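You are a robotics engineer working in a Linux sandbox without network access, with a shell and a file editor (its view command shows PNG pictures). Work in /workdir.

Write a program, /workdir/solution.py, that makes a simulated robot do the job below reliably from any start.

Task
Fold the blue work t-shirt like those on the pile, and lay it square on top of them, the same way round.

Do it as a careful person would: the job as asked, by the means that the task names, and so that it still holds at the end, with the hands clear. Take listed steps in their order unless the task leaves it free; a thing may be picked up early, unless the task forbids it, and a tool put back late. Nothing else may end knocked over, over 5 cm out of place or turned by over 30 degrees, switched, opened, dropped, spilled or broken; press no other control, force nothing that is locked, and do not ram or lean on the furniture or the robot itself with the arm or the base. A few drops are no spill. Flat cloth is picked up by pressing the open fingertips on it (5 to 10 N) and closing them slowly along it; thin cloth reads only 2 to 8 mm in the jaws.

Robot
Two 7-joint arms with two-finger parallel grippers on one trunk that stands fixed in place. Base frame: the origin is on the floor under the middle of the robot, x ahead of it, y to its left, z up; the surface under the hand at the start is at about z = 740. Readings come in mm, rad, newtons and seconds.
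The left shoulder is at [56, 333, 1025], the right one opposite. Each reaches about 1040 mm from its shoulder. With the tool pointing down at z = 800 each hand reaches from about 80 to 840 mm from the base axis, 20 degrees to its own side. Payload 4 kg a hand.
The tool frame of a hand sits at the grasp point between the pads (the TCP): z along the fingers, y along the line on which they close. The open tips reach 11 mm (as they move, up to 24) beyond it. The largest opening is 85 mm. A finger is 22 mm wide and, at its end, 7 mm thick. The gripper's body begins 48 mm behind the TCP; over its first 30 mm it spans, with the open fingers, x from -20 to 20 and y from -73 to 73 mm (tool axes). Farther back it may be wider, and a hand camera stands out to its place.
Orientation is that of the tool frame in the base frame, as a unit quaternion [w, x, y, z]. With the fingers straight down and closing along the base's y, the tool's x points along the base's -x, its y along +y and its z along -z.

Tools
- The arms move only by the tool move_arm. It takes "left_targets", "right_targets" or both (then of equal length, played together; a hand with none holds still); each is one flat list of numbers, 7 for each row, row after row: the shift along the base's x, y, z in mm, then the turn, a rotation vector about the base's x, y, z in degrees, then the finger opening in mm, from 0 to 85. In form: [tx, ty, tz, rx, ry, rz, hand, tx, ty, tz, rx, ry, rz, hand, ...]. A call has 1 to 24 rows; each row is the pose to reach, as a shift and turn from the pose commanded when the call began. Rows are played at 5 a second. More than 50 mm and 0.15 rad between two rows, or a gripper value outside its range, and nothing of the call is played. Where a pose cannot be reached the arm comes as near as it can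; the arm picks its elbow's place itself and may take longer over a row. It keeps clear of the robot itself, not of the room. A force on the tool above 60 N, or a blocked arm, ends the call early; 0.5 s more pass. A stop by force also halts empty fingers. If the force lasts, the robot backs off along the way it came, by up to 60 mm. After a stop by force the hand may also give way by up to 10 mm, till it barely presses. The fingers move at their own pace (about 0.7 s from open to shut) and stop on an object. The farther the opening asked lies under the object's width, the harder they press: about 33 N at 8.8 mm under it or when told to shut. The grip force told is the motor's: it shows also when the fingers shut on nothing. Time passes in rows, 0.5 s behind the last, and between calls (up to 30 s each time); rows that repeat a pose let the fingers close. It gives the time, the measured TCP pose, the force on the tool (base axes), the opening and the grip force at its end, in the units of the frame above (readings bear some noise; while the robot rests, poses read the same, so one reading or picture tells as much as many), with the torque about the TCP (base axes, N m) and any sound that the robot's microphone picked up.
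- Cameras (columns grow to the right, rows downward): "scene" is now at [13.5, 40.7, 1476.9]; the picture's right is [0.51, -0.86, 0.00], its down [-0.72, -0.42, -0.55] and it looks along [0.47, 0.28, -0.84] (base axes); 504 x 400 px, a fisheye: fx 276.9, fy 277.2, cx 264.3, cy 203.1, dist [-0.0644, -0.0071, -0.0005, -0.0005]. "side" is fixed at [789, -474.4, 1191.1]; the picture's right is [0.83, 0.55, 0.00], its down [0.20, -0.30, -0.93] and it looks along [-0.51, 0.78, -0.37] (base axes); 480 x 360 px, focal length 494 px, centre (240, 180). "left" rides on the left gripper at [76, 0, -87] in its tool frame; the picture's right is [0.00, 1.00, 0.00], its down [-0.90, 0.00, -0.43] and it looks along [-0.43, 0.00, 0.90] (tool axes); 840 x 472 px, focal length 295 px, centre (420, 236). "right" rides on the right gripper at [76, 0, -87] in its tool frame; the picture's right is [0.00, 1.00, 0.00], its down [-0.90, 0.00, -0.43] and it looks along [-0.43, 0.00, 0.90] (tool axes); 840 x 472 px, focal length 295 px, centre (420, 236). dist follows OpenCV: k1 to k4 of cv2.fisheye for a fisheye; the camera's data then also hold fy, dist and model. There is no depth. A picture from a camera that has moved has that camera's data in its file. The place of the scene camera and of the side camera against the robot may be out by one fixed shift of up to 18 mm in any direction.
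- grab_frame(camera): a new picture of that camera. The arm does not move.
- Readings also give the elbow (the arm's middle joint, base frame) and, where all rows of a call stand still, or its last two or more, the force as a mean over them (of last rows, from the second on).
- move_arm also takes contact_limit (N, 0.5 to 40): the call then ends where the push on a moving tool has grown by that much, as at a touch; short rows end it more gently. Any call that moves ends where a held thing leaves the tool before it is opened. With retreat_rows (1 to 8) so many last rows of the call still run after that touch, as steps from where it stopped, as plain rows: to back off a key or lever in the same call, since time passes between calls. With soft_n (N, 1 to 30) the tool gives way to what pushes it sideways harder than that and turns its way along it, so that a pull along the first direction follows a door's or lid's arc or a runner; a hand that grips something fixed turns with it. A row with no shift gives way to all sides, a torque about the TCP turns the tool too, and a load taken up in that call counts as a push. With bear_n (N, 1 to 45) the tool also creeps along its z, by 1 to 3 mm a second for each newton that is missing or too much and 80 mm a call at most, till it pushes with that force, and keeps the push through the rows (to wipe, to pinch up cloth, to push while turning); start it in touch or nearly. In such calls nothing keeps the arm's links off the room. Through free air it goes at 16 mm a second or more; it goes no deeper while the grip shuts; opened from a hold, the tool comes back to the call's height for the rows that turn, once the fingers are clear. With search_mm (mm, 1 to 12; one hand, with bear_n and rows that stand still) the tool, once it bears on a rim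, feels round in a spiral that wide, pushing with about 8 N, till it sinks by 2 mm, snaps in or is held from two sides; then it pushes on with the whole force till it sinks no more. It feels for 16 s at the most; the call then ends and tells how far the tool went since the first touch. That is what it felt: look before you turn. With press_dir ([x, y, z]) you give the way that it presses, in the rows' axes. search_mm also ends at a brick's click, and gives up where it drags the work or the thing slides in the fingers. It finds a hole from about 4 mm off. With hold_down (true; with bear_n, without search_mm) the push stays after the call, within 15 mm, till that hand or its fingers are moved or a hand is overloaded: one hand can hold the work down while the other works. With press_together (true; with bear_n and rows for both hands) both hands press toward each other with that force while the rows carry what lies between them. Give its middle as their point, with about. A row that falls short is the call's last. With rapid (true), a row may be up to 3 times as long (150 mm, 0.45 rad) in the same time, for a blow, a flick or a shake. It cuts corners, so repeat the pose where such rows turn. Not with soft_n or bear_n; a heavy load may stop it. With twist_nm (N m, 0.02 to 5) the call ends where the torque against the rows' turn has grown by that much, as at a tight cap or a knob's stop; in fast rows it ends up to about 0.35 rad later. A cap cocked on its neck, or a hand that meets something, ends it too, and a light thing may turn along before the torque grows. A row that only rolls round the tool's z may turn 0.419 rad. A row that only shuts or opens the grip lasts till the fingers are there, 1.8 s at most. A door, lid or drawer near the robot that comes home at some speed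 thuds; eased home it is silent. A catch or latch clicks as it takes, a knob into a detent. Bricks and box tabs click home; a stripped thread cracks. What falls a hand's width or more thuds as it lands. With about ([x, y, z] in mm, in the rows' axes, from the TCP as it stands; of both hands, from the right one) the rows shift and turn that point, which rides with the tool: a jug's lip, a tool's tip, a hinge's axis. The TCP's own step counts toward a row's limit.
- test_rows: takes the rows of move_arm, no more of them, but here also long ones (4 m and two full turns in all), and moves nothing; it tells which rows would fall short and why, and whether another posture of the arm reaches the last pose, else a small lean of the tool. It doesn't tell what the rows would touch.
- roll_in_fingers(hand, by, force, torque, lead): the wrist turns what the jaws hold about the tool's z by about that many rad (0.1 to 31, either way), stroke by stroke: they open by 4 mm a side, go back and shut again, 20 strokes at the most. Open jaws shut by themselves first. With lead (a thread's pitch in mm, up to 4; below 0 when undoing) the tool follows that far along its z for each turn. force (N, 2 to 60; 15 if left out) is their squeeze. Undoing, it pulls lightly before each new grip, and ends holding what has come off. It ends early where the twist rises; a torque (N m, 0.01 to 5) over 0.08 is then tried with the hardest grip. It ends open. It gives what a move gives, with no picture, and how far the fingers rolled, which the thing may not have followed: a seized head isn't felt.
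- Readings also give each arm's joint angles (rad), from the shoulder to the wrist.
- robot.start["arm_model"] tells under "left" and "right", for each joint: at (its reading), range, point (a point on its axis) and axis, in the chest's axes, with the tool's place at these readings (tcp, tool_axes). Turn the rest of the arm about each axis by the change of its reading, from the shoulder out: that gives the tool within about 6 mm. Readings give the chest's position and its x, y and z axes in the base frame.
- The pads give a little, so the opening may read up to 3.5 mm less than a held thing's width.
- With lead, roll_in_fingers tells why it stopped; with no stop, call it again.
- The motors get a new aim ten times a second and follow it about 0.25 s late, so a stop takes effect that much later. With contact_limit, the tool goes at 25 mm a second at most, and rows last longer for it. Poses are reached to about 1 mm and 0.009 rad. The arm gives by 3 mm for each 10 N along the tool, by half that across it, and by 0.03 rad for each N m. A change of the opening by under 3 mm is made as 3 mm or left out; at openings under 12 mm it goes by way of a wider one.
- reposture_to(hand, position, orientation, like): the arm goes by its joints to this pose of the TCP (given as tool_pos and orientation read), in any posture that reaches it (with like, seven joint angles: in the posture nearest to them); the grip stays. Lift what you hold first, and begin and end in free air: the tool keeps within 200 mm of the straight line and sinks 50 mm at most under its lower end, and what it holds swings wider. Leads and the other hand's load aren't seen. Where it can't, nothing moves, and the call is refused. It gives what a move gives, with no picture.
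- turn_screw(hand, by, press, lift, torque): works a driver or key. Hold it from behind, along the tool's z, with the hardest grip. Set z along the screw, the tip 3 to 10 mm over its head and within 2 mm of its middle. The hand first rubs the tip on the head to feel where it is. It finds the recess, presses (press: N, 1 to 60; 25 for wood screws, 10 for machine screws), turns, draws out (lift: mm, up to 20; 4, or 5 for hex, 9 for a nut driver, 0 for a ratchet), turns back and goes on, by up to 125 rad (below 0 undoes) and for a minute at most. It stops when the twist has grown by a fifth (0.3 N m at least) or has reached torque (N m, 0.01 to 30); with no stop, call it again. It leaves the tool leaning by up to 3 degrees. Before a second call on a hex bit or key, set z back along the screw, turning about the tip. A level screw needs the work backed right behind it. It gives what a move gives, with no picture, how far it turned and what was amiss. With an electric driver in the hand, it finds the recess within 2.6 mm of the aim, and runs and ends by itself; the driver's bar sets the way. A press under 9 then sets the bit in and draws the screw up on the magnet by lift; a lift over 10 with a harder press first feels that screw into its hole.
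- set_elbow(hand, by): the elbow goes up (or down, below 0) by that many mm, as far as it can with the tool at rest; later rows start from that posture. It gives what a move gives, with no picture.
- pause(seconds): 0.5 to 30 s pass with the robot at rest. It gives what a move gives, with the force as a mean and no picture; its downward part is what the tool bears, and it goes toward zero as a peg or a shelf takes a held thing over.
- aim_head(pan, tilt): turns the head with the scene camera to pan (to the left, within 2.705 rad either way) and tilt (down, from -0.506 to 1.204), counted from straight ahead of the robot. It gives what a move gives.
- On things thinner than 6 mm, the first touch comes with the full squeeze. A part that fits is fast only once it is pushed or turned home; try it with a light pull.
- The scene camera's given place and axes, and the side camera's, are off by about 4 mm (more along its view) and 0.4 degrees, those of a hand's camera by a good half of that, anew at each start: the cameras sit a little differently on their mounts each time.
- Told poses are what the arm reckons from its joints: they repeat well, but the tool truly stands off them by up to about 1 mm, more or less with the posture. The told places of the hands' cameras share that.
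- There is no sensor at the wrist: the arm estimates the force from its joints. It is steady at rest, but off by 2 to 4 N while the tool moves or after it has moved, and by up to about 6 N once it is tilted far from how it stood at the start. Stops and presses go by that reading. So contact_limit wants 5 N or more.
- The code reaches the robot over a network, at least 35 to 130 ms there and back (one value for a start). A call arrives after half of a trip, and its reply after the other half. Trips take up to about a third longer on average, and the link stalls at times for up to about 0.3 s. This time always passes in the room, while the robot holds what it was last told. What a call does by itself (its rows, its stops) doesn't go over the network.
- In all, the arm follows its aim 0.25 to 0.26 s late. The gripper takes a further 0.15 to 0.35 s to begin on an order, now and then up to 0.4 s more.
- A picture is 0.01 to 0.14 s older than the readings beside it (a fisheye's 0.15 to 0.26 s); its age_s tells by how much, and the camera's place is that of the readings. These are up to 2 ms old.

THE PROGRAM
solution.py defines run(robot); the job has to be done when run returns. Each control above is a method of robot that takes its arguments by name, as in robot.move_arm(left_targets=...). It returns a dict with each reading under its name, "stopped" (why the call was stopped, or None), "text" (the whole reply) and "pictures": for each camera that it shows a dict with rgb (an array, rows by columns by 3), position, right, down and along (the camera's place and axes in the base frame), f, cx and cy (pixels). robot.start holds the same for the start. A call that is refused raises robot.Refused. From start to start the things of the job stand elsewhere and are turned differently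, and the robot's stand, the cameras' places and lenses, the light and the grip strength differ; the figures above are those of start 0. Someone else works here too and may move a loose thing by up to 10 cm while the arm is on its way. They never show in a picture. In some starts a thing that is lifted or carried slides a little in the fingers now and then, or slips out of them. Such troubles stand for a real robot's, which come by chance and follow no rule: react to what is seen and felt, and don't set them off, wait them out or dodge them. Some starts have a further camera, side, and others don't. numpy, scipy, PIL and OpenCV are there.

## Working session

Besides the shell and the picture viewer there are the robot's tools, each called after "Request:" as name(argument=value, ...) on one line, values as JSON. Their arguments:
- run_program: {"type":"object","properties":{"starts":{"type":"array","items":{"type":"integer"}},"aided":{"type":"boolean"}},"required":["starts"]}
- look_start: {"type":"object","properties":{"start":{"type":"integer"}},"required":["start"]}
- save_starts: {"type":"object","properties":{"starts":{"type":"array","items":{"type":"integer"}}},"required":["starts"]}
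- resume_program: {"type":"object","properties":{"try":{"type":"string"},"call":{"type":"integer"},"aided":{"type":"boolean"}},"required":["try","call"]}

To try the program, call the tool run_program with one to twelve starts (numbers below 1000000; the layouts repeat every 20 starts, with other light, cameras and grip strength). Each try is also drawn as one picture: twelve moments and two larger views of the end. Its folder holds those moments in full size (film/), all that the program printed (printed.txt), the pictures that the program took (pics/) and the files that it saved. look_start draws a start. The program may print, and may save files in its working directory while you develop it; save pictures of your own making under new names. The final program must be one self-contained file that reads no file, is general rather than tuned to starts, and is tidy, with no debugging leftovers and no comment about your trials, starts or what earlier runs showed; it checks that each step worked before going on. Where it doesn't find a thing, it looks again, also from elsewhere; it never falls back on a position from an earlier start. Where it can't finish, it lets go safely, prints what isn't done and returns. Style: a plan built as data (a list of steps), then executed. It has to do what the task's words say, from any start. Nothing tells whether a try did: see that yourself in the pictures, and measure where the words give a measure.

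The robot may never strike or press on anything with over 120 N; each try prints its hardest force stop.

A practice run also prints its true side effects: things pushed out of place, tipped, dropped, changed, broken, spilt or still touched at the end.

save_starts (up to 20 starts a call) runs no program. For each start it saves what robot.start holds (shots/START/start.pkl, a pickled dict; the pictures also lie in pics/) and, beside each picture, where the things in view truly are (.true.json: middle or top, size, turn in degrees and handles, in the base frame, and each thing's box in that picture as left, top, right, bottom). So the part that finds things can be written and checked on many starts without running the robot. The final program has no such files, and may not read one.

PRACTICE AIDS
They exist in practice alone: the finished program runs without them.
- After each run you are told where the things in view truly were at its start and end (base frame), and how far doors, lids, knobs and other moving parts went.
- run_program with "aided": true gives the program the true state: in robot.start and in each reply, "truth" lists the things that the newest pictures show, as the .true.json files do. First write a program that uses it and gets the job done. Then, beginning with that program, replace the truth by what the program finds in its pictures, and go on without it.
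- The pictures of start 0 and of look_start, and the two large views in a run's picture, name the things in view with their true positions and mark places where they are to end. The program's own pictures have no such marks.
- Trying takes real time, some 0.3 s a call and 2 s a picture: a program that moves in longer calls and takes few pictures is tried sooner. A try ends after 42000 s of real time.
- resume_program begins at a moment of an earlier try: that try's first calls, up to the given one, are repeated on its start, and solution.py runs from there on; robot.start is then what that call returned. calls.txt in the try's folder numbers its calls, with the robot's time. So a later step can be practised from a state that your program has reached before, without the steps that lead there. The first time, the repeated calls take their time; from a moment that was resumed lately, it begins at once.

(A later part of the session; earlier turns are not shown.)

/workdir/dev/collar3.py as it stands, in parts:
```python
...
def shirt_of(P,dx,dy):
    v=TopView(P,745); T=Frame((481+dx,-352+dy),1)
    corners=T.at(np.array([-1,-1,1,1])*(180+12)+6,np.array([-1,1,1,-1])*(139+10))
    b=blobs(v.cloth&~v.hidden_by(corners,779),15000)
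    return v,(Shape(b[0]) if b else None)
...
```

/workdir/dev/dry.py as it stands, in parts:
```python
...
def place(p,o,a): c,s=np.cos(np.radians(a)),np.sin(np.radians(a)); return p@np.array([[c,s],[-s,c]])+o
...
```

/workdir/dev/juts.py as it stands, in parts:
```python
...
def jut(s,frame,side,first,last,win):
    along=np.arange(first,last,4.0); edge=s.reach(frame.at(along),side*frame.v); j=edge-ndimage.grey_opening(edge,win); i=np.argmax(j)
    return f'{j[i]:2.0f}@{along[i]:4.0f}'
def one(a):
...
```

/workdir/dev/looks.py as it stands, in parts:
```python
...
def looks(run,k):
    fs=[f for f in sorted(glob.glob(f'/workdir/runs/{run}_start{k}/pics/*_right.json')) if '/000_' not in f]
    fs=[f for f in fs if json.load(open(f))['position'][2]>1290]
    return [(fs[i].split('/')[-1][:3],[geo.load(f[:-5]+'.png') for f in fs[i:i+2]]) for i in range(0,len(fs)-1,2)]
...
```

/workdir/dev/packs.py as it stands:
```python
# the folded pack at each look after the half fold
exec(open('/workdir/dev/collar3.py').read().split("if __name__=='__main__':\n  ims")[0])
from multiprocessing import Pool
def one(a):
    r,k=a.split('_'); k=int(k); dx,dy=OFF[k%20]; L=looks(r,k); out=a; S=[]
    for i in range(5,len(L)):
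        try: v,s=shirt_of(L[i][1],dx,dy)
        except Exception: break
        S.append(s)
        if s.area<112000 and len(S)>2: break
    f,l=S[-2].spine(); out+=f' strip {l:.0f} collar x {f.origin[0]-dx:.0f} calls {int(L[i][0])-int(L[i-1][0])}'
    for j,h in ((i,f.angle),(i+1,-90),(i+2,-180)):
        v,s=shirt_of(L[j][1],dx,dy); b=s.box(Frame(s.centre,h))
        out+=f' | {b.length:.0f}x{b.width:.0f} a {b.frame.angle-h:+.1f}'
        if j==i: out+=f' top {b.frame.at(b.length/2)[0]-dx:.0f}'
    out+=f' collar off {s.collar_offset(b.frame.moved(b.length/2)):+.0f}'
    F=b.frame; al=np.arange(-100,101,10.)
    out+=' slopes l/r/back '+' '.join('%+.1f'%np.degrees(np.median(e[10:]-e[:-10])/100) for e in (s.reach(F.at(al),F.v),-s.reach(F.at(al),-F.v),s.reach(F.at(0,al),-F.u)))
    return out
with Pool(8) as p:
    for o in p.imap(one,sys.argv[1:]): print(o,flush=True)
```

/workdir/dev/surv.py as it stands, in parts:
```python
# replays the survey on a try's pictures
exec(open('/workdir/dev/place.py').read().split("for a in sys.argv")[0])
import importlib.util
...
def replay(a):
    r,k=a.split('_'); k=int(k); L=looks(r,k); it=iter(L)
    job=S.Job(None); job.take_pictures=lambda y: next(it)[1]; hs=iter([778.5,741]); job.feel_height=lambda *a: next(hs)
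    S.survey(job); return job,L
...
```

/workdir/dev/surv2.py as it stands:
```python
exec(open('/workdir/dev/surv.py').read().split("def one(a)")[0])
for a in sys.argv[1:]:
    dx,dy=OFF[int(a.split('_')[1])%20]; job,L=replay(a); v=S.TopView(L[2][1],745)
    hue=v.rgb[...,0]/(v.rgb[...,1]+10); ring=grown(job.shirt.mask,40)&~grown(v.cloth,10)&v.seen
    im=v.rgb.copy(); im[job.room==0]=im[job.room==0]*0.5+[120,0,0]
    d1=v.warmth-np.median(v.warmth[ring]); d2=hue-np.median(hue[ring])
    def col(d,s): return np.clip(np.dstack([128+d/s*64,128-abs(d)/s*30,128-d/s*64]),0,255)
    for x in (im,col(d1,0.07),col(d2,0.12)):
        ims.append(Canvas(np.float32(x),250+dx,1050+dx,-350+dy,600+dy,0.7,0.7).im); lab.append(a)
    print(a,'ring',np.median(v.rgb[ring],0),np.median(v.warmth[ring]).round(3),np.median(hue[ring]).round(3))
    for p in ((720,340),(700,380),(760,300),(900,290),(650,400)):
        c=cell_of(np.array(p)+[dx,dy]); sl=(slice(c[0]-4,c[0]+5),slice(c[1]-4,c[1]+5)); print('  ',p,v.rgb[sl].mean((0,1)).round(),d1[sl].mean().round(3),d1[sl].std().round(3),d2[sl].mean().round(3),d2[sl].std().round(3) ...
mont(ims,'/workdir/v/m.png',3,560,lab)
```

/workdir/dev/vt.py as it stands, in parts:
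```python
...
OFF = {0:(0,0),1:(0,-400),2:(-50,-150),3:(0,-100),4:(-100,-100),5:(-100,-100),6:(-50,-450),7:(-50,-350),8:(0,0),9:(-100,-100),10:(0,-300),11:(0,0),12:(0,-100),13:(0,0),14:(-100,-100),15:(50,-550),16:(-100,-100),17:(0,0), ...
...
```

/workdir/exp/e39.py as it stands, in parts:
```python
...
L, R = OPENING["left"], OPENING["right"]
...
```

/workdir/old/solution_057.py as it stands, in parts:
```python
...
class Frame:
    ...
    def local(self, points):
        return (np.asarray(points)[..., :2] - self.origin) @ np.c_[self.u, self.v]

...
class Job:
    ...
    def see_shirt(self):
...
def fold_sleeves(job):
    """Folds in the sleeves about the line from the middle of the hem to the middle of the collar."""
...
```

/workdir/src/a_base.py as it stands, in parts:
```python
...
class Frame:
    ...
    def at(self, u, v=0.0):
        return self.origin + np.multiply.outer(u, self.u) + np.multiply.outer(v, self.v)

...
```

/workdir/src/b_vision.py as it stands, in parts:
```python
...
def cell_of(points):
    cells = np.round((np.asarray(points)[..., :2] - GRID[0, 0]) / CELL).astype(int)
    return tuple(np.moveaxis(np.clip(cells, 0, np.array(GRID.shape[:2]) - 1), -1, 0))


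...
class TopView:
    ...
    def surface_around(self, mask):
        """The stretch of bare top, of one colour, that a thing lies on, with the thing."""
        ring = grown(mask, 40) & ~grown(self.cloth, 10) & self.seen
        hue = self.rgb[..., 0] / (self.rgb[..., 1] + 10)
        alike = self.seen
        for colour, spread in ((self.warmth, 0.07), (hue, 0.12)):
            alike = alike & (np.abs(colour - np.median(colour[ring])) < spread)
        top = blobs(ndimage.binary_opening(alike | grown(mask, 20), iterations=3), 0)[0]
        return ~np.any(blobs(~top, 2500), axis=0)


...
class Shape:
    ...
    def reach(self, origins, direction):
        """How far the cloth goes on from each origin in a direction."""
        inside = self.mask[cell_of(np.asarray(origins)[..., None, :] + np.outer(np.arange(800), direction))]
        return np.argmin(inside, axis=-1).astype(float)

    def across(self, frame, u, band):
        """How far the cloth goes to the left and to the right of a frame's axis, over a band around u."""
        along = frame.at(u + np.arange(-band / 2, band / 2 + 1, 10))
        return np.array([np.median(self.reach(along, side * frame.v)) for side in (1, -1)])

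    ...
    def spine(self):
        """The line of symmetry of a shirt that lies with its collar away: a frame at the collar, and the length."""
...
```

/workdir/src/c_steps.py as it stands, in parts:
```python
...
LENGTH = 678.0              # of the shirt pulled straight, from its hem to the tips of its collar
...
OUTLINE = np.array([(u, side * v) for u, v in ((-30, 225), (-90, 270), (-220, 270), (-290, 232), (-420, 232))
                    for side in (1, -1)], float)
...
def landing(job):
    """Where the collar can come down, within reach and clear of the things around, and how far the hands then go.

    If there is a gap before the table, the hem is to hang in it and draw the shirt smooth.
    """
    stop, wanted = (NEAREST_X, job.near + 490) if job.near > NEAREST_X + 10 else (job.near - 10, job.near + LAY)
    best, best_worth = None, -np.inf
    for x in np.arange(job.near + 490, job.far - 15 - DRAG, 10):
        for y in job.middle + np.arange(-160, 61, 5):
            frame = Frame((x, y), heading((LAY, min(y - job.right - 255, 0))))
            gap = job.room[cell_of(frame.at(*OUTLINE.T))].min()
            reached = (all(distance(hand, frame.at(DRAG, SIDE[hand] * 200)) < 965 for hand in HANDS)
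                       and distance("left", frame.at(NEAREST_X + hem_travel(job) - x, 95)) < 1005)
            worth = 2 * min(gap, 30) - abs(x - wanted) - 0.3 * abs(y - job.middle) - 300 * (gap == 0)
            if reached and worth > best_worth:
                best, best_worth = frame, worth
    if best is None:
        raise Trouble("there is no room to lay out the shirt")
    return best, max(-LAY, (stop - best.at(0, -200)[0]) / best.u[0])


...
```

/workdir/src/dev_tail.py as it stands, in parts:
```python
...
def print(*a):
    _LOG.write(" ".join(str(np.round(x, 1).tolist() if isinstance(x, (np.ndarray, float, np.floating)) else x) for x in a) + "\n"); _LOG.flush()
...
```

View /workdir/v/m.png

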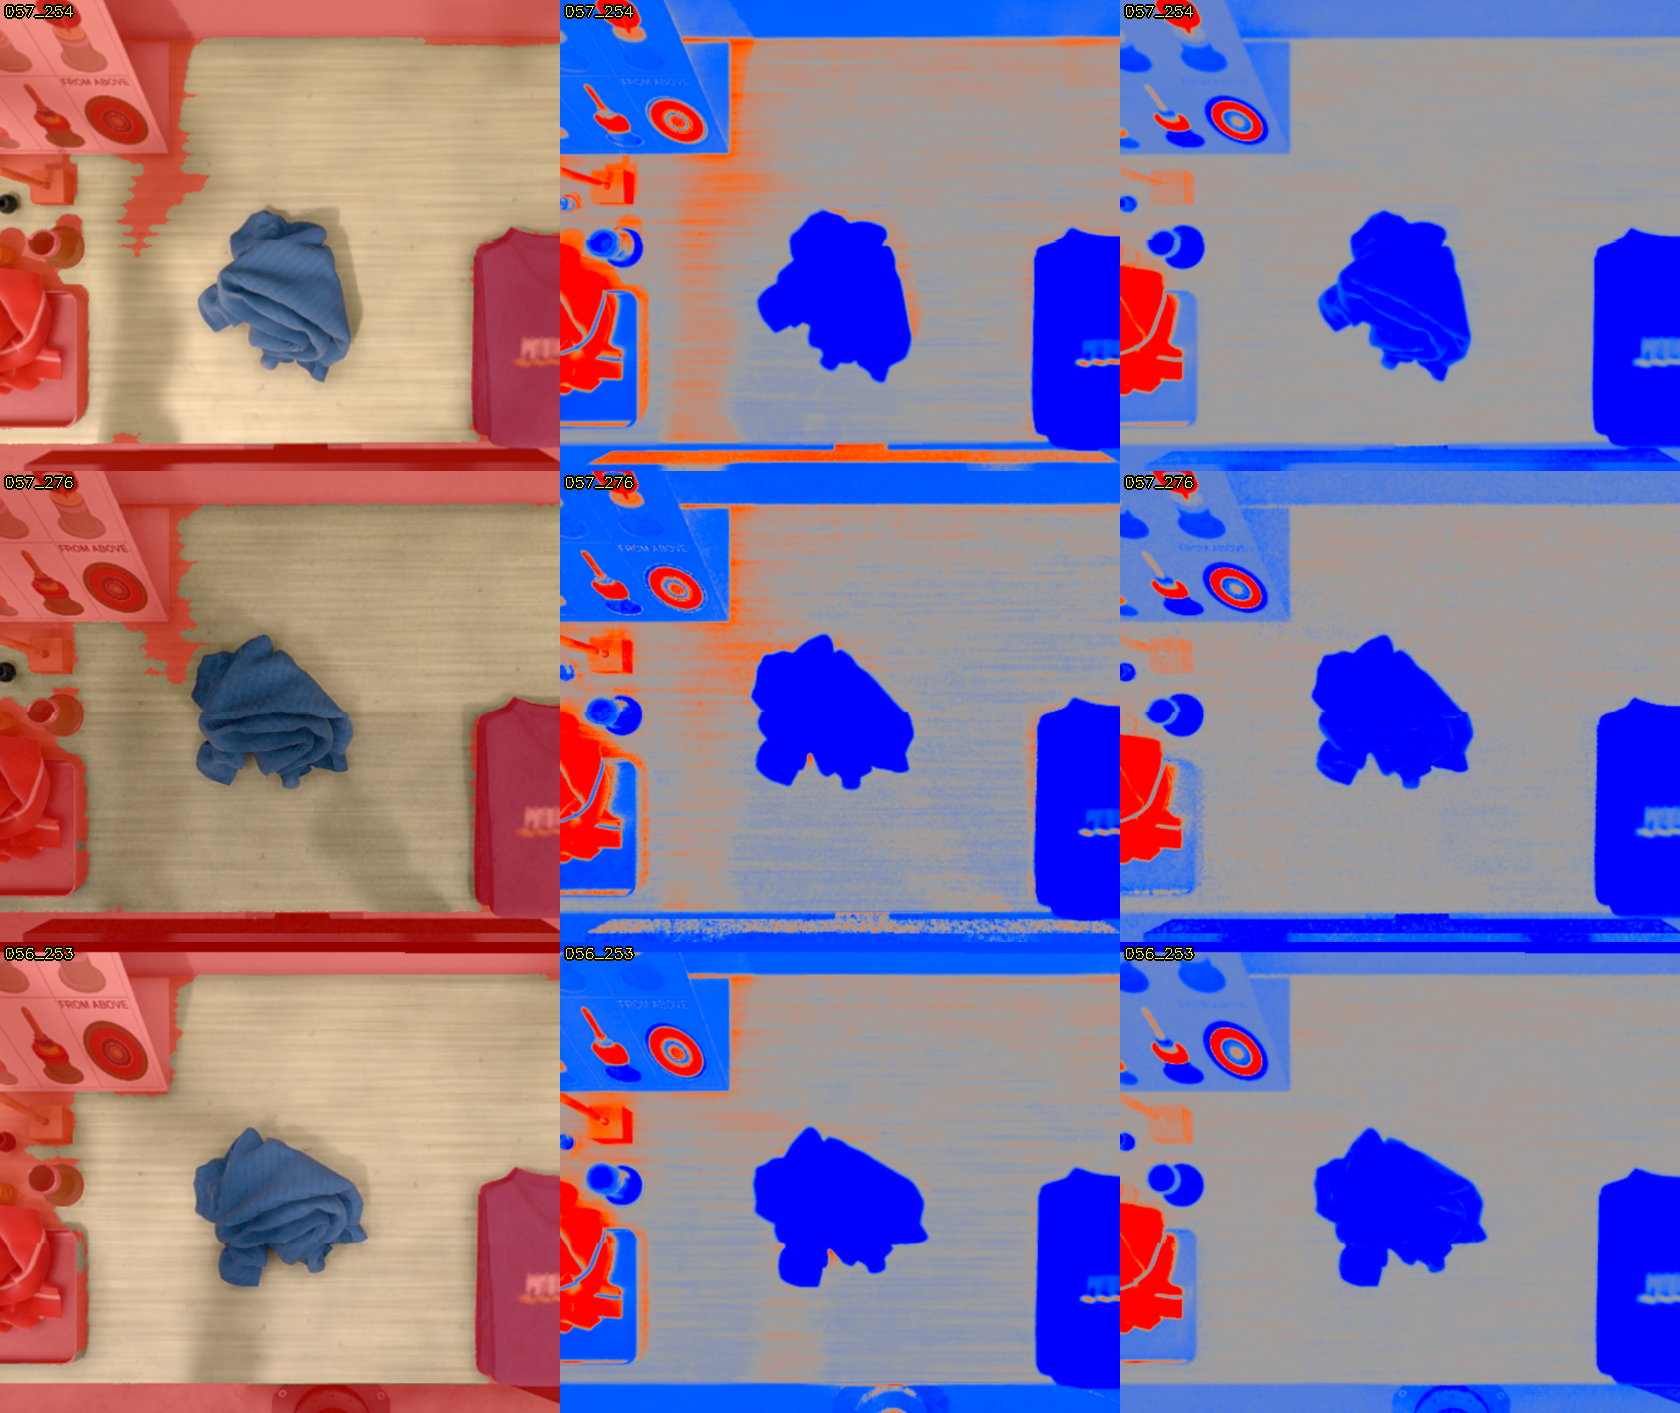

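```bash
cd /workdir; python3 - <<'E'
def sub(path, old, new):
    s=open(path).read()
    assert s.count(old)==1,(path,old,s.count(old))
    open(path,'w').write(s.replace(old,new))
B,C='src/b_vision.py','src/c_steps.py'
sub(B,'''        alike = self.seen
        for colour, spread in ((self.warmth, 0.07), (hue, 0.12)):
            alike = alike & (np.abs(colour - np.median(colour[ring])) < spread)
''','''        warmer, redder = (colour - np.median(colour[ring]) for colour in (self.warmth, hue))
        shaded = (0 < warmer) & (warmer < 0.16) & (ndimage.uniform_filter(redder, 5) < 0.035)
        alike = self.seen & ((np.abs(warmer) < 0.07) | shaded) & (np.abs(redder) < 0.12)
''')
sub(C,'''            gap = job.room[cell_of(frame.at(*OUTLINE.T))].min()
''','''            chest_later = frame.at(job.near + LENGTH - 130 - x, np.array([-1, 1]) * (job.pile.width / 2 + 10))
            gap = job.room[cell_of(np.vstack([frame.at(*OUTLINE.T), chest_later]))].min()
''')
E
cat src/a_base.py src/b_vision.py src/c_steps.py > solution.py
A=$(ls -d runs/057_* runs/056_* runs/052_* runs/048_* runs/047_* | sed 's/runs\///; s/start//')
SOL=/workdir/old/solution_057.py python3 dev/surv.py $A > /tmp/a.txt; python3 dev/surv.py $A > /tmp/b.txt; paste -d'|' /tmp/a.txt <(cut -c9- /tmp/b.txt) | sed 's/near //g; s/far //g; s/left //g; s/right //g; s/land //g'
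cat > dev/juts2.py <<'E'
# what juts out right after the sleeves are folded
exec(open('/workdir/dev/place.py').read().split("for a in sys.argv")[0])
from multiprocessing import Pool
def jut(s,frame,side,first,last,win):
    along=np.arange(first,last,4.0); edge=s.reach(frame.at(along),side*frame.v); j=edge-ndimage.grey_opening(np.pad(edge,win,'edge'),win)[win:-win]; i=np.argmax(j)
    return f'{j[i]:2.0f}@{along[i]:4.0f}'
def one(a):
  try:
    r,k=a.split('_'); k=int(k); dx,dy=OFF[k%20]; L=looks(r,k); out=a
    for i in range(5,len(L)):
        v,s=shirt_of(L[i][1],dx,dy); f,l=s.spine()
        if l>480 and s.across(f,-170,60).sum()<350:
            if s.across(f,60-l,20).sum()<330: break
            out+=f'  [{L[i][0]}] '+' | '.join(' '.join(jut(s,f,sd,-340,-50,w) for sd in (1,-1)) for w in (30,50))
    return out
  except Exception as e: return a+' '+repr(e)
with Pool(8) as p:
    for o in p.imap(one,sys.argv[1:]): print(o,flush=True)
E
python3 dev/juts2.py $A; python3 dev/surv2.py 057_254 057_276 056_253 >/dev/null
```

```text
047_180 298 995 453 -201 [788. 126.] 0 -558|298 995 471 -201 [788. 135.] 0 -558
047_182 301 998 442 -206 [791. 118.] 0 -511|301 998 466 -206 [791. 130.] 0 -511
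047_187 299 996 455 -203 [789. 126.] 0 -509|299 996 473 -203 [789. 135.] 0 -509
047_191 297 990 452 -203 [787. 134.] 0 -557|295 990 470 -203 [785. 133.] 0 -555
047_194 301 994 454 -200 [931.  12.] -4 -628|299 994 468 -200 [929.  19.] -3 -630
047_195 302 989 473 -205 [792. 159.] 0 -612|302 989 473 -205 [792. 159.] 0 -612
048_201 300 993 463 -205 [790. 129.] 0 -560|300 993 466 -205 [790. 130.] 0 -560
048_203 296 989 449 -202 [786. 124.] 0 -556|296 989 467 -202 [786. 133.] 0 -556
048_205 299 990 457 -197 [929.  15.] -4 -628|299 990 473 -197 [929.  23.] -3 -630
048_206 301 990 465 -206 [791. 129.] 0 -511|301 990 466 -206 [791. 130.] 0 -511
048_208 297 992 476 -199 [787. 138.] 0 -557|297 992 476 -199 [787. 138.] 0 -557
048_209 301 994 466 -201 [931.   7.] -4 -627|301 994 466 -201 [931.  17.] -3 -629
048_210 303 1000 467 -204 [793. 132.] 0 -563|303 1000 469 -204 [793. 133.] 0 -563
048_212 300 1001 471 -203 [790. 134.] 0 -560|298 1001 471 -203 [788. 134.] 0 -558
048_213 301 998 467 -204 [791. 132.] 0 -561|301 998 469 -204 [791. 133.] 0 -561
048_216 296 991 472 -198 [926.  27.] -3 -630|296 991 472 -198 [926.  27.] -3 -630
048_217 299 996 470 -203 [789. 133.] 0 -559|299 996 470 -203 [789. 133.] 0 -559
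048_218 303 1000 482 -195 [933.  28.] -3 -630|303 1000 482 -195 [933.  28.] -3 -630
052_220 290 979 454 -198 [780. 143.] 0 -550|290 979 474 -198 [780. 138.] 0 -550
052_222 302 991 443 -206 [792. 119.] 0 -512|302 991 469 -206 [792. 132.] 0 -512
052_224 303 998 470 -201 [933.  14.] -4 -629|303 998 470 -201 [933.  19.] -3 -630
052_225 299 992 472 -198 [929.   7.] -5 -626|299 992 472 -198 [929.  17.] -4 -629
052_226 301 994 453 -207 [791. 123.] 0 -511|301 994 469 -207 [791. 131.] 0 -511
052_227 297 992 456 -202 [787. 127.] 0 -507|297 992 472 -202 [787. 135.] 0 -507
052_229 302 993 470 -196 [932.  27.] -3 -630|302 993 470 -196 [932.  22.] -3 -629
052_231 295 990 467 -202 [785. 133.] 0 -555|295 990 467 -202 [785. 133.] 0 -555
052_234 301 998 457 -199 [931.  14.] -4 -628|301 998 473 -199 [931.  22.] -3 -630
052_235 297 984 471 -209 [787. 151.] 0 -607|297 984 471 -209 [787. 151.] 0 -607
052_238 304 995 450 -205 [934.  22.] -2 -630|304 995 468 -205 [934.  21.] -3 -630
052_239 305 1000 475 -202 [915.  32.] -2 -614|305 1000 475 -202 [915.  32.] -2 -614
056_240 294 987 464 -204 [784. 130.] 0 -554|294 987 465 -204 [784. 131.] 0 -554
056_243 297 990 465 -205 [787. 130.] 0 -557|295 990 465 -205 [785. 130.] 0 -555
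056_245 296 987 468 -201 [926.  18.] -3 -630|294 987 468 -201 [924.  23.] -3 -630
056_246 298 991 449 -208 [788. 120.] 0 -508|298 991 466 -208 [788. 129.] 0 -508
056_248 298 991 450 -204 [788. 123.] 0 -558|296 991 467 -204 [786. 132.] 0 -556
056_249 303 998 468 -202 [933.  23.] -3 -630|303 998 468 -202 [933.  18.] -3 -630
056_251 296 989 464 -205 [786. 129.] 0 -556|296 989 464 -205 [786. 129.] 0 -556
056_253 299 996 453 -203 [789. 125.] 0 -559|299 996 471 -203 [789. 134.] 0 -559
056_254 296 985 451 -198 [896.   7.] -5 -596|294 985 471 -198 [924.  27.] -3 -630
056_255 299 984 473 -205 [789. 154.] 0 -609|299 984 473 -205 [789. 154.] 0 -609
056_257 297 990 470 -203 [787. 133.] 0 -557|297 990 470 -203 [787. 133.] 0 -557
056_259 298 995 457 -204 [918.  37.] -1 -626|298 995 475 -204 [918.  36.] -1 -625
057_254 296 987 451 -199 [806. 186.] 0 -520|294 987 469 -199 [924.  25.] -3 -630
057_260 294 993 467 -204 [784. 132.] 0 -554|294 993 467 -204 [784. 132.] 0 -554
057_261 297 988 467 -204 [787. 132.] 0 -557|297 988 467 -204 [787. 132.] 0 -557
057_262 299 992 463 -207 [789. 128.] 0 -509|299 992 463 -207 [789. 128.] 0 -509
057_264 301 1000 472 -198 [931.  22.] -3 -630|299 1000 472 -198 [929.  22.] -3 -630
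057_267 298 995 454 -204 [788. 125.] 0 -508|298 995 472 -204 [788. 134.] 0 -508
057_270 298 991 447 -206 [788. 121.] 0 -558|298 991 465 -206 [788. 130.] 0 -558
057_272 299 994 465 -205 [789. 130.] 0 -559|299 994 466 -205 [789. 130.] 0 -559
057_274 299 998 473 -200 [929.  22.] -3 -630|299 998 473 -200 [929.  22.] -3 -630
057_275 295 980 470 -209 [785. 150.] 0 -605|295 980 470 -209 [785. 150.] 0 -605
057_276 301 994 454 -200 [811. 177.] 0 -520|301 994 472 -200 [931.  21.] -3 -630
057_278 299 992 470 -204 [929.  23.] -3 -630|299 992 473 -204 [929.  20.] -3 -630
047_180  [106]  2@-252  3@-244 |  2@-252  3@-244  [117]  2@-248  2@-304 |  2@-248  2@-304
047_182  [096]  1@-280  0@-340 |  1@-280  0@-340  [107]  1@-300  2@-296 |  1@-300  2@-296
047_187  [096]  2@-224  2@-292 |  2@-224  2@-292  [108]  2@-224  2@-268 |  2@-224  2@-268
047_191  [094]  2@ -84  2@-248 |  2@ -84  2@-248  [106]  5@-104  3@-204 |  5@-104  3@-204
047_194  [246]  2@-292  2@-168 |  2@-292  2@-168  [257]  1@-296  2@-248 |  1@-296  2@-248
047_195  [136]  5@-212  0@-340 |  6@-212  0@-340  [147]  4@-228  2@-160 |  5@-228  2@-160
048_201  [095]  2@-256  2@-156 |  2@-256  2@-156  [106]  1@-336  2@-308 |  1@-336  2@-308
048_203  [091]  5@ -68  3@-116 |  5@ -68  3@-116  [104]  2@-284  3@-100 |  2@-284  3@-100
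048_205  [091] 20@ -64  2@-276 | 20@ -64  2@-276  [103] 15@ -64  2@-296 | 15@ -64  2@-296
048_206  [126] 16@-232  1@-104 | 16@-232  1@-104  [137] 18@-224  0@-340 | 18@-224  0@-340
048_208  [093]  2@-304  0@-340 |  2@-304  0@-340  [104]  2@-276  2@-264 |  2@-276  2@-264
048_209  [125]  2@-260  5@-128 |  2@-260  5@-128  [137]  2@-256  2@-328 |  2@-256  2@-328
048_210  [126]  2@-252  2@-248 |  2@-252  2@-248  [137]  2@-332  2@-288 |  2@-332  2@-288
048_212  [124]  4@ -92  4@-244 |  4@ -92  5@-244  [136]  4@ -92  3@-184 |  4@ -92  3@-184
048_213  [125]  6@-228  0@-340 |  6@-228  0@-340  [137] 10@-224  0@-340 | 10@-224  0@-340
048_216  [093]  2@ -56  2@-292 |  2@ -56  2@-292  [104]  2@-292  2@-116 |  2@-292  2@-116
048_217  [094]  4@ -96  2@-292 |  4@ -96  2@-292  [105]  2@-108  2@-324 |  2@-108  2@-324
048_218  [094]  3@ -68  2@-120 |  3@ -68  2@-120  [105]  3@ -72  1@-136 |  3@ -72  1@-136
052_220  [254]  2@-244  2@-300 |  2@-244  2@-300  [264]  2@-244  0@-340 |  2@-244  0@-340
052_222  [138]  2@-196  2@-208 |  2@-196  2@-208  [149]  2@-104  2@-308 |  2@-104  2@-308
052_224  [094]  2@-284  2@-332 |  2@-284  2@-332  [105]  0@-340  2@-328 |  0@-340  2@-328
052_225  [094]  3@-296  2@-300 |  3@-296  2@-300  [105]  2@-272  2@-308 |  2@-272  2@-308
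052_226  [127]  6@-240  0@-340 |  6@-240  0@-340  [138]  2@-248  3@ -92 |  2@-248  3@ -92
052_227  [092]  2@-336  2@-324 |  2@-336  2@-324  [104]  2@-308  3@ -84 |  2@-308  3@ -84
052_229  [093]  2@-260  2@-296 |  2@-260  2@-296  [104]  2@-220  2@-308 |  2@-220  2@-308
052_231  [126]  5@-152  2@ -88 |  8@-152  2@ -88  [137]  5@-136  2@ -88 |  6@-136  2@ -88
052_234  [186]  2@-320  0@-340 |  2@-320  0@-340  [197]  2@-184  2@-312 |  2@-184  2@-312
052_235  [096]  3@-304  2@-296 |  3@-304  2@-296  [107]  2@-260  2@-104 |  2@-260  2@-104
052_238  [095]  1@-328  2@-296 |  1@-328  2@-296  [106]  1@-316  2@-316 |  1@-316  2@-316
052_239  [127]  5@ -88  7@ -80 |  5@ -88  7@ -80  [138]  7@ -88  6@ -92 |  7@ -88  6@ -92
056_240  [093]  1@-272  2@-216 |  1@-272  2@-216  [106]  2@-260  4@-104 |  2@-260  4@-104
056_243  [095]  0@-340  2@-180 |  0@-340  2@-180  [108]  1@ -88  3@ -92 |  1@ -88  3@ -92
056_245  [126]  1@-260  2@-288 |  1@-260  2@-288  [137]  2@-172  2@-148 |  2@-172  2@-148
056_246  [133] 11@-236  1@-304 | 11@-236  1@-304  [145] 10@-228  0@-340 | 10@-228  0@-340
056_248  [159]  2@-204  2@-336 |  2@-204  2@-336  [171]  2@-332  2@-160 |  2@-332  2@-160
056_249  [126]  2@-244  2@-316 |  2@-244  2@-316  [137]  1@-328  2@-280 |  1@-328  2@-280
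056_251  [090]  1@-276  2@-328 |  1@-276  2@-328  [102]  1@-224  2@-316 |  1@-224  2@-316
056_253  [131]  3@-240  2@ -72 |  3@-240  2@ -72  [143]  5@-236  2@ -88 |  5@-236  2@ -88
056_254  [094]  5@-216  2@-240 | 18@-216  2@-240  [110] 15@-212  2@-124 | 15@-212  2@-124  [121] 15@-228  2@-252 | 15@-228  2@-252
056_255  [098]  3@-288  3@-204 |  3@-288  3@-204  [112]  3@-176  2@-160 |  3@-176  2@-160
056_257  [092]  1@-304  2@-244 |  1@-304  3@-244  [105]  1@-292  3@-228 |  1@-292  3@-228
056_259  [096]  3@ -92  2@-320 |  3@ -92  2@-320  [107]  1@-332  4@-108 |  1@-332  4@-108
057_254  [126] 21@-120  2@-232 | 36@-120  2@-232  [138] 15@-172  2@-284 | 30@-172  2@-284
057_260  [125]  4@-148  1@-304 |  4@-148  1@-304  [136]  2@-180  2@-300 |  2@-180  2@-300
057_261  [093]  7@-232  2@ -84 |  7@-232  2@ -84  [104]  6@-220  0@-340 |  6@-220  0@-340
057_262  [094]  2@-224  0@-340 |  2@-224  0@-340  [105]  0@-340  2@-300 |  0@-340  2@-300
057_264  [097]  2@-276  1@-136 |  2@-276  1@-136  [108]  2@-320  2@-332 |  2@-320  2@-332
057_267  [125]  2@-308  3@-128 |  2@-308  4@-128  [136]  2@-264  4@-144 |  2@-264  4@-144
057_270  [095]  4@-140  2@-308 |  4@-140  2@-308  [106]  5@-124  3@ -84 |  5@-124  3@ -84
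057_272  [094]  3@-116  2@-280 |  3@-116  2@-280  [107]  2@-280  0@-340 |  2@-280  0@-340
057_274  [162]  2@-204  2@-316 |  2@-204  2@-316  [173]  2@-244  3@-156 |  2@-244  3@-156
057_275  [099]  8@-224  2@-228 |  8@-224  2@-228  [110] 10@-176  0@-340 | 10@-176  0@-340
057_276  [093] 17@ -96  2@-152 | 17@ -96  2@-152  [104] 19@-124  2@-264 | 39@-124  2@-264
057_278  [096]  2@-140  2@-160 |  2@-140  2@-160  [107]  2@-276  1@-144 |  2@-276  1@-144
```

View /workdir/v/m.png

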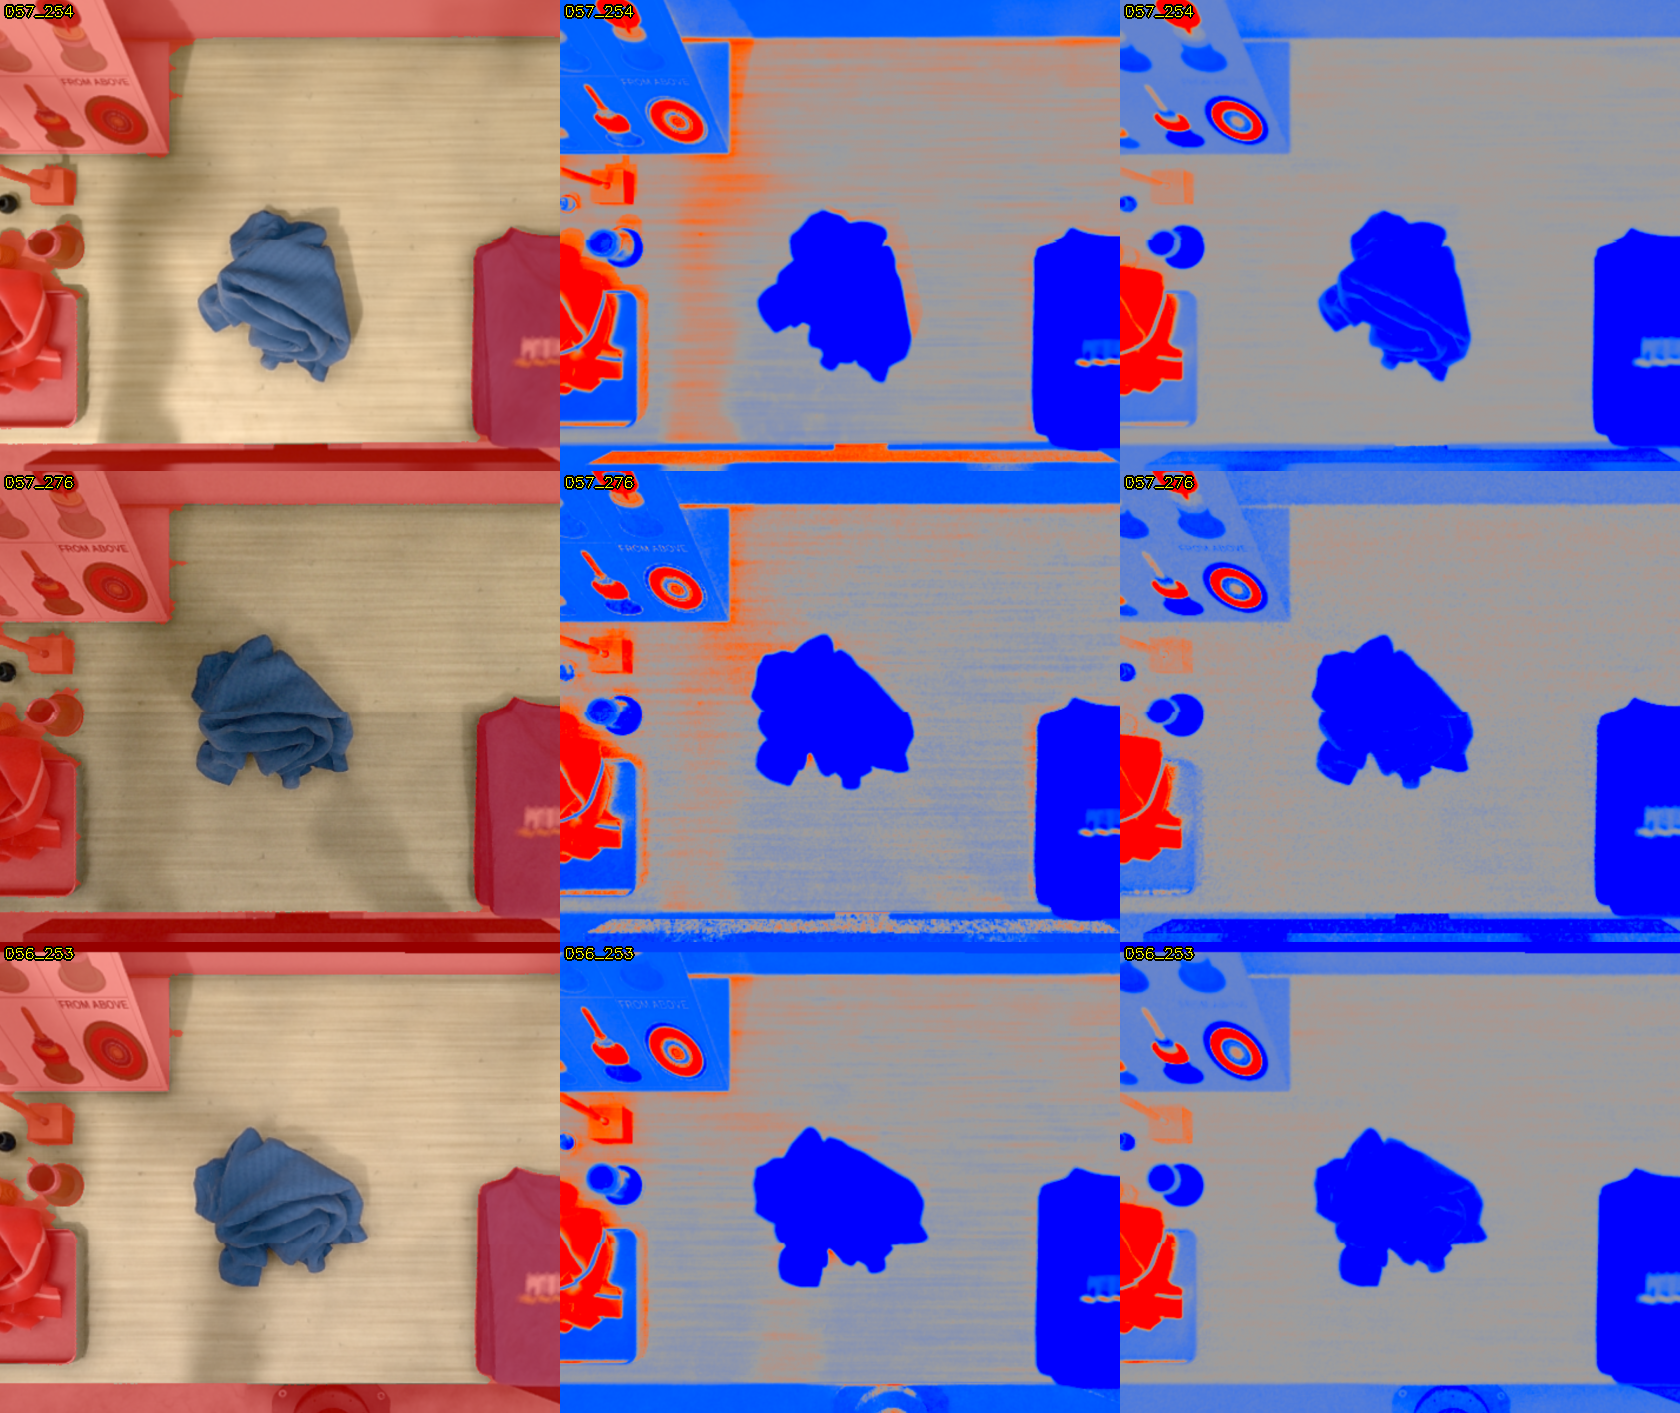

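```bash
cd /workdir; cat > dev/gr.py <<'E'
exec(open('/workdir/dev/surv.py').read().split("def one(a)")[0])
class Stop(Exception): pass
for a,n in (('056_254',73),('057_276',72)):
    dx,dy=OFF[int(a.split('_')[1])%20]; job,L=replay(a); P=next(x[1] for x in L if int(x[0])==n)
    job.take_pictures=lambda y:P; job.see_shirt(); f,l=job.shirt.spine()
    def pinch(g): print(a,{h:np.round(f.local(x.place)) for h,x in g.items()},'sleeve edges',job.shirt.across(f,-170,40)); raise Stop
    job.pinch=pinch
    try: S.fold_sleeves(job)
    except Stop: pass
E
SOL=old/solution_057.py python3 dev/gr.py; python3 dev/gr.py; python3 dev/juts.py 057_272 057_254 057_267; python3 dev/packs.py 057_272 057_275 057_260 057_264 057_261; PAD=1 python3 dev/looks.py 057 7 280 272:6:13 275:8:15 254:6:13
```

```text
056_254 {'left': array([-159.,  191.]), 'right': array([-176., -246.])} sleeve edges [268. 268.]
057_276 {'left': array([-224.,  253.]), 'right': array([-193., -256.])} sleeve edges [275. 274.]
056_254 {'left': array([-176.,  246.]), 'right': array([-176., -246.])} sleeve edges [268. 268.]
057_276 {'left': array([-227.,  257.]), 'right': array([-193., -256.])} sleeve edges [275. 274.]
057_272 strip  3@ -97  8@-637 |  5@ -97 18@-637   pile  8@ 110  3@ 130 |  8@ 110  8@ 130
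057_254 strip  7@-464  3@ -76 |  9@-464  5@ -76   pile  7@-136  3@  96 |  7@-136  5@  96
057_267 strip  3@ -76  3@-140 |  3@ -76  3@-472   pile  2@ 110  7@  66 |  2@ 110  7@  66
057_272 strip 667 collar x 1001 calls 22 | 345x258 a +6.3 top 916 | 338x263 a +1.7 | 342x259 a +2.3 collar off -50 slopes l/r/back +0.0 +3.4 -3.4
057_275 strip 639 collar x 974 calls 22 | 342x251 a +1.9 top 849 | 338x250 a +1.5 | 345x261 a +4.2 collar off -40 slopes l/r/back -0.6 +4.0 -2.9
057_260 strip 676 collar x 1008 calls 21 | 334x243 a -1.1 top 906 | 337x246 a +1.1 | 341x242 a +2.3 collar off -6 slopes l/r/back -1.1 +0.0 +1.1
057_264 strip 672 collar x 993 calls 19 | 343x247 a +1.9 top 986 | 344x248 a +1.1 | 343x248 a +1.5 collar off +4 slopes l/r/back -1.1 +1.7 -0.6
057_261 strip 678 collar x 1002 calls 21 | 335x249 a +0.2 top 893 | 343x253 a +2.7 | 346x252 a +2.9 collar off +0 slopes l/r/back -0.6 +1.7 -0.6
```

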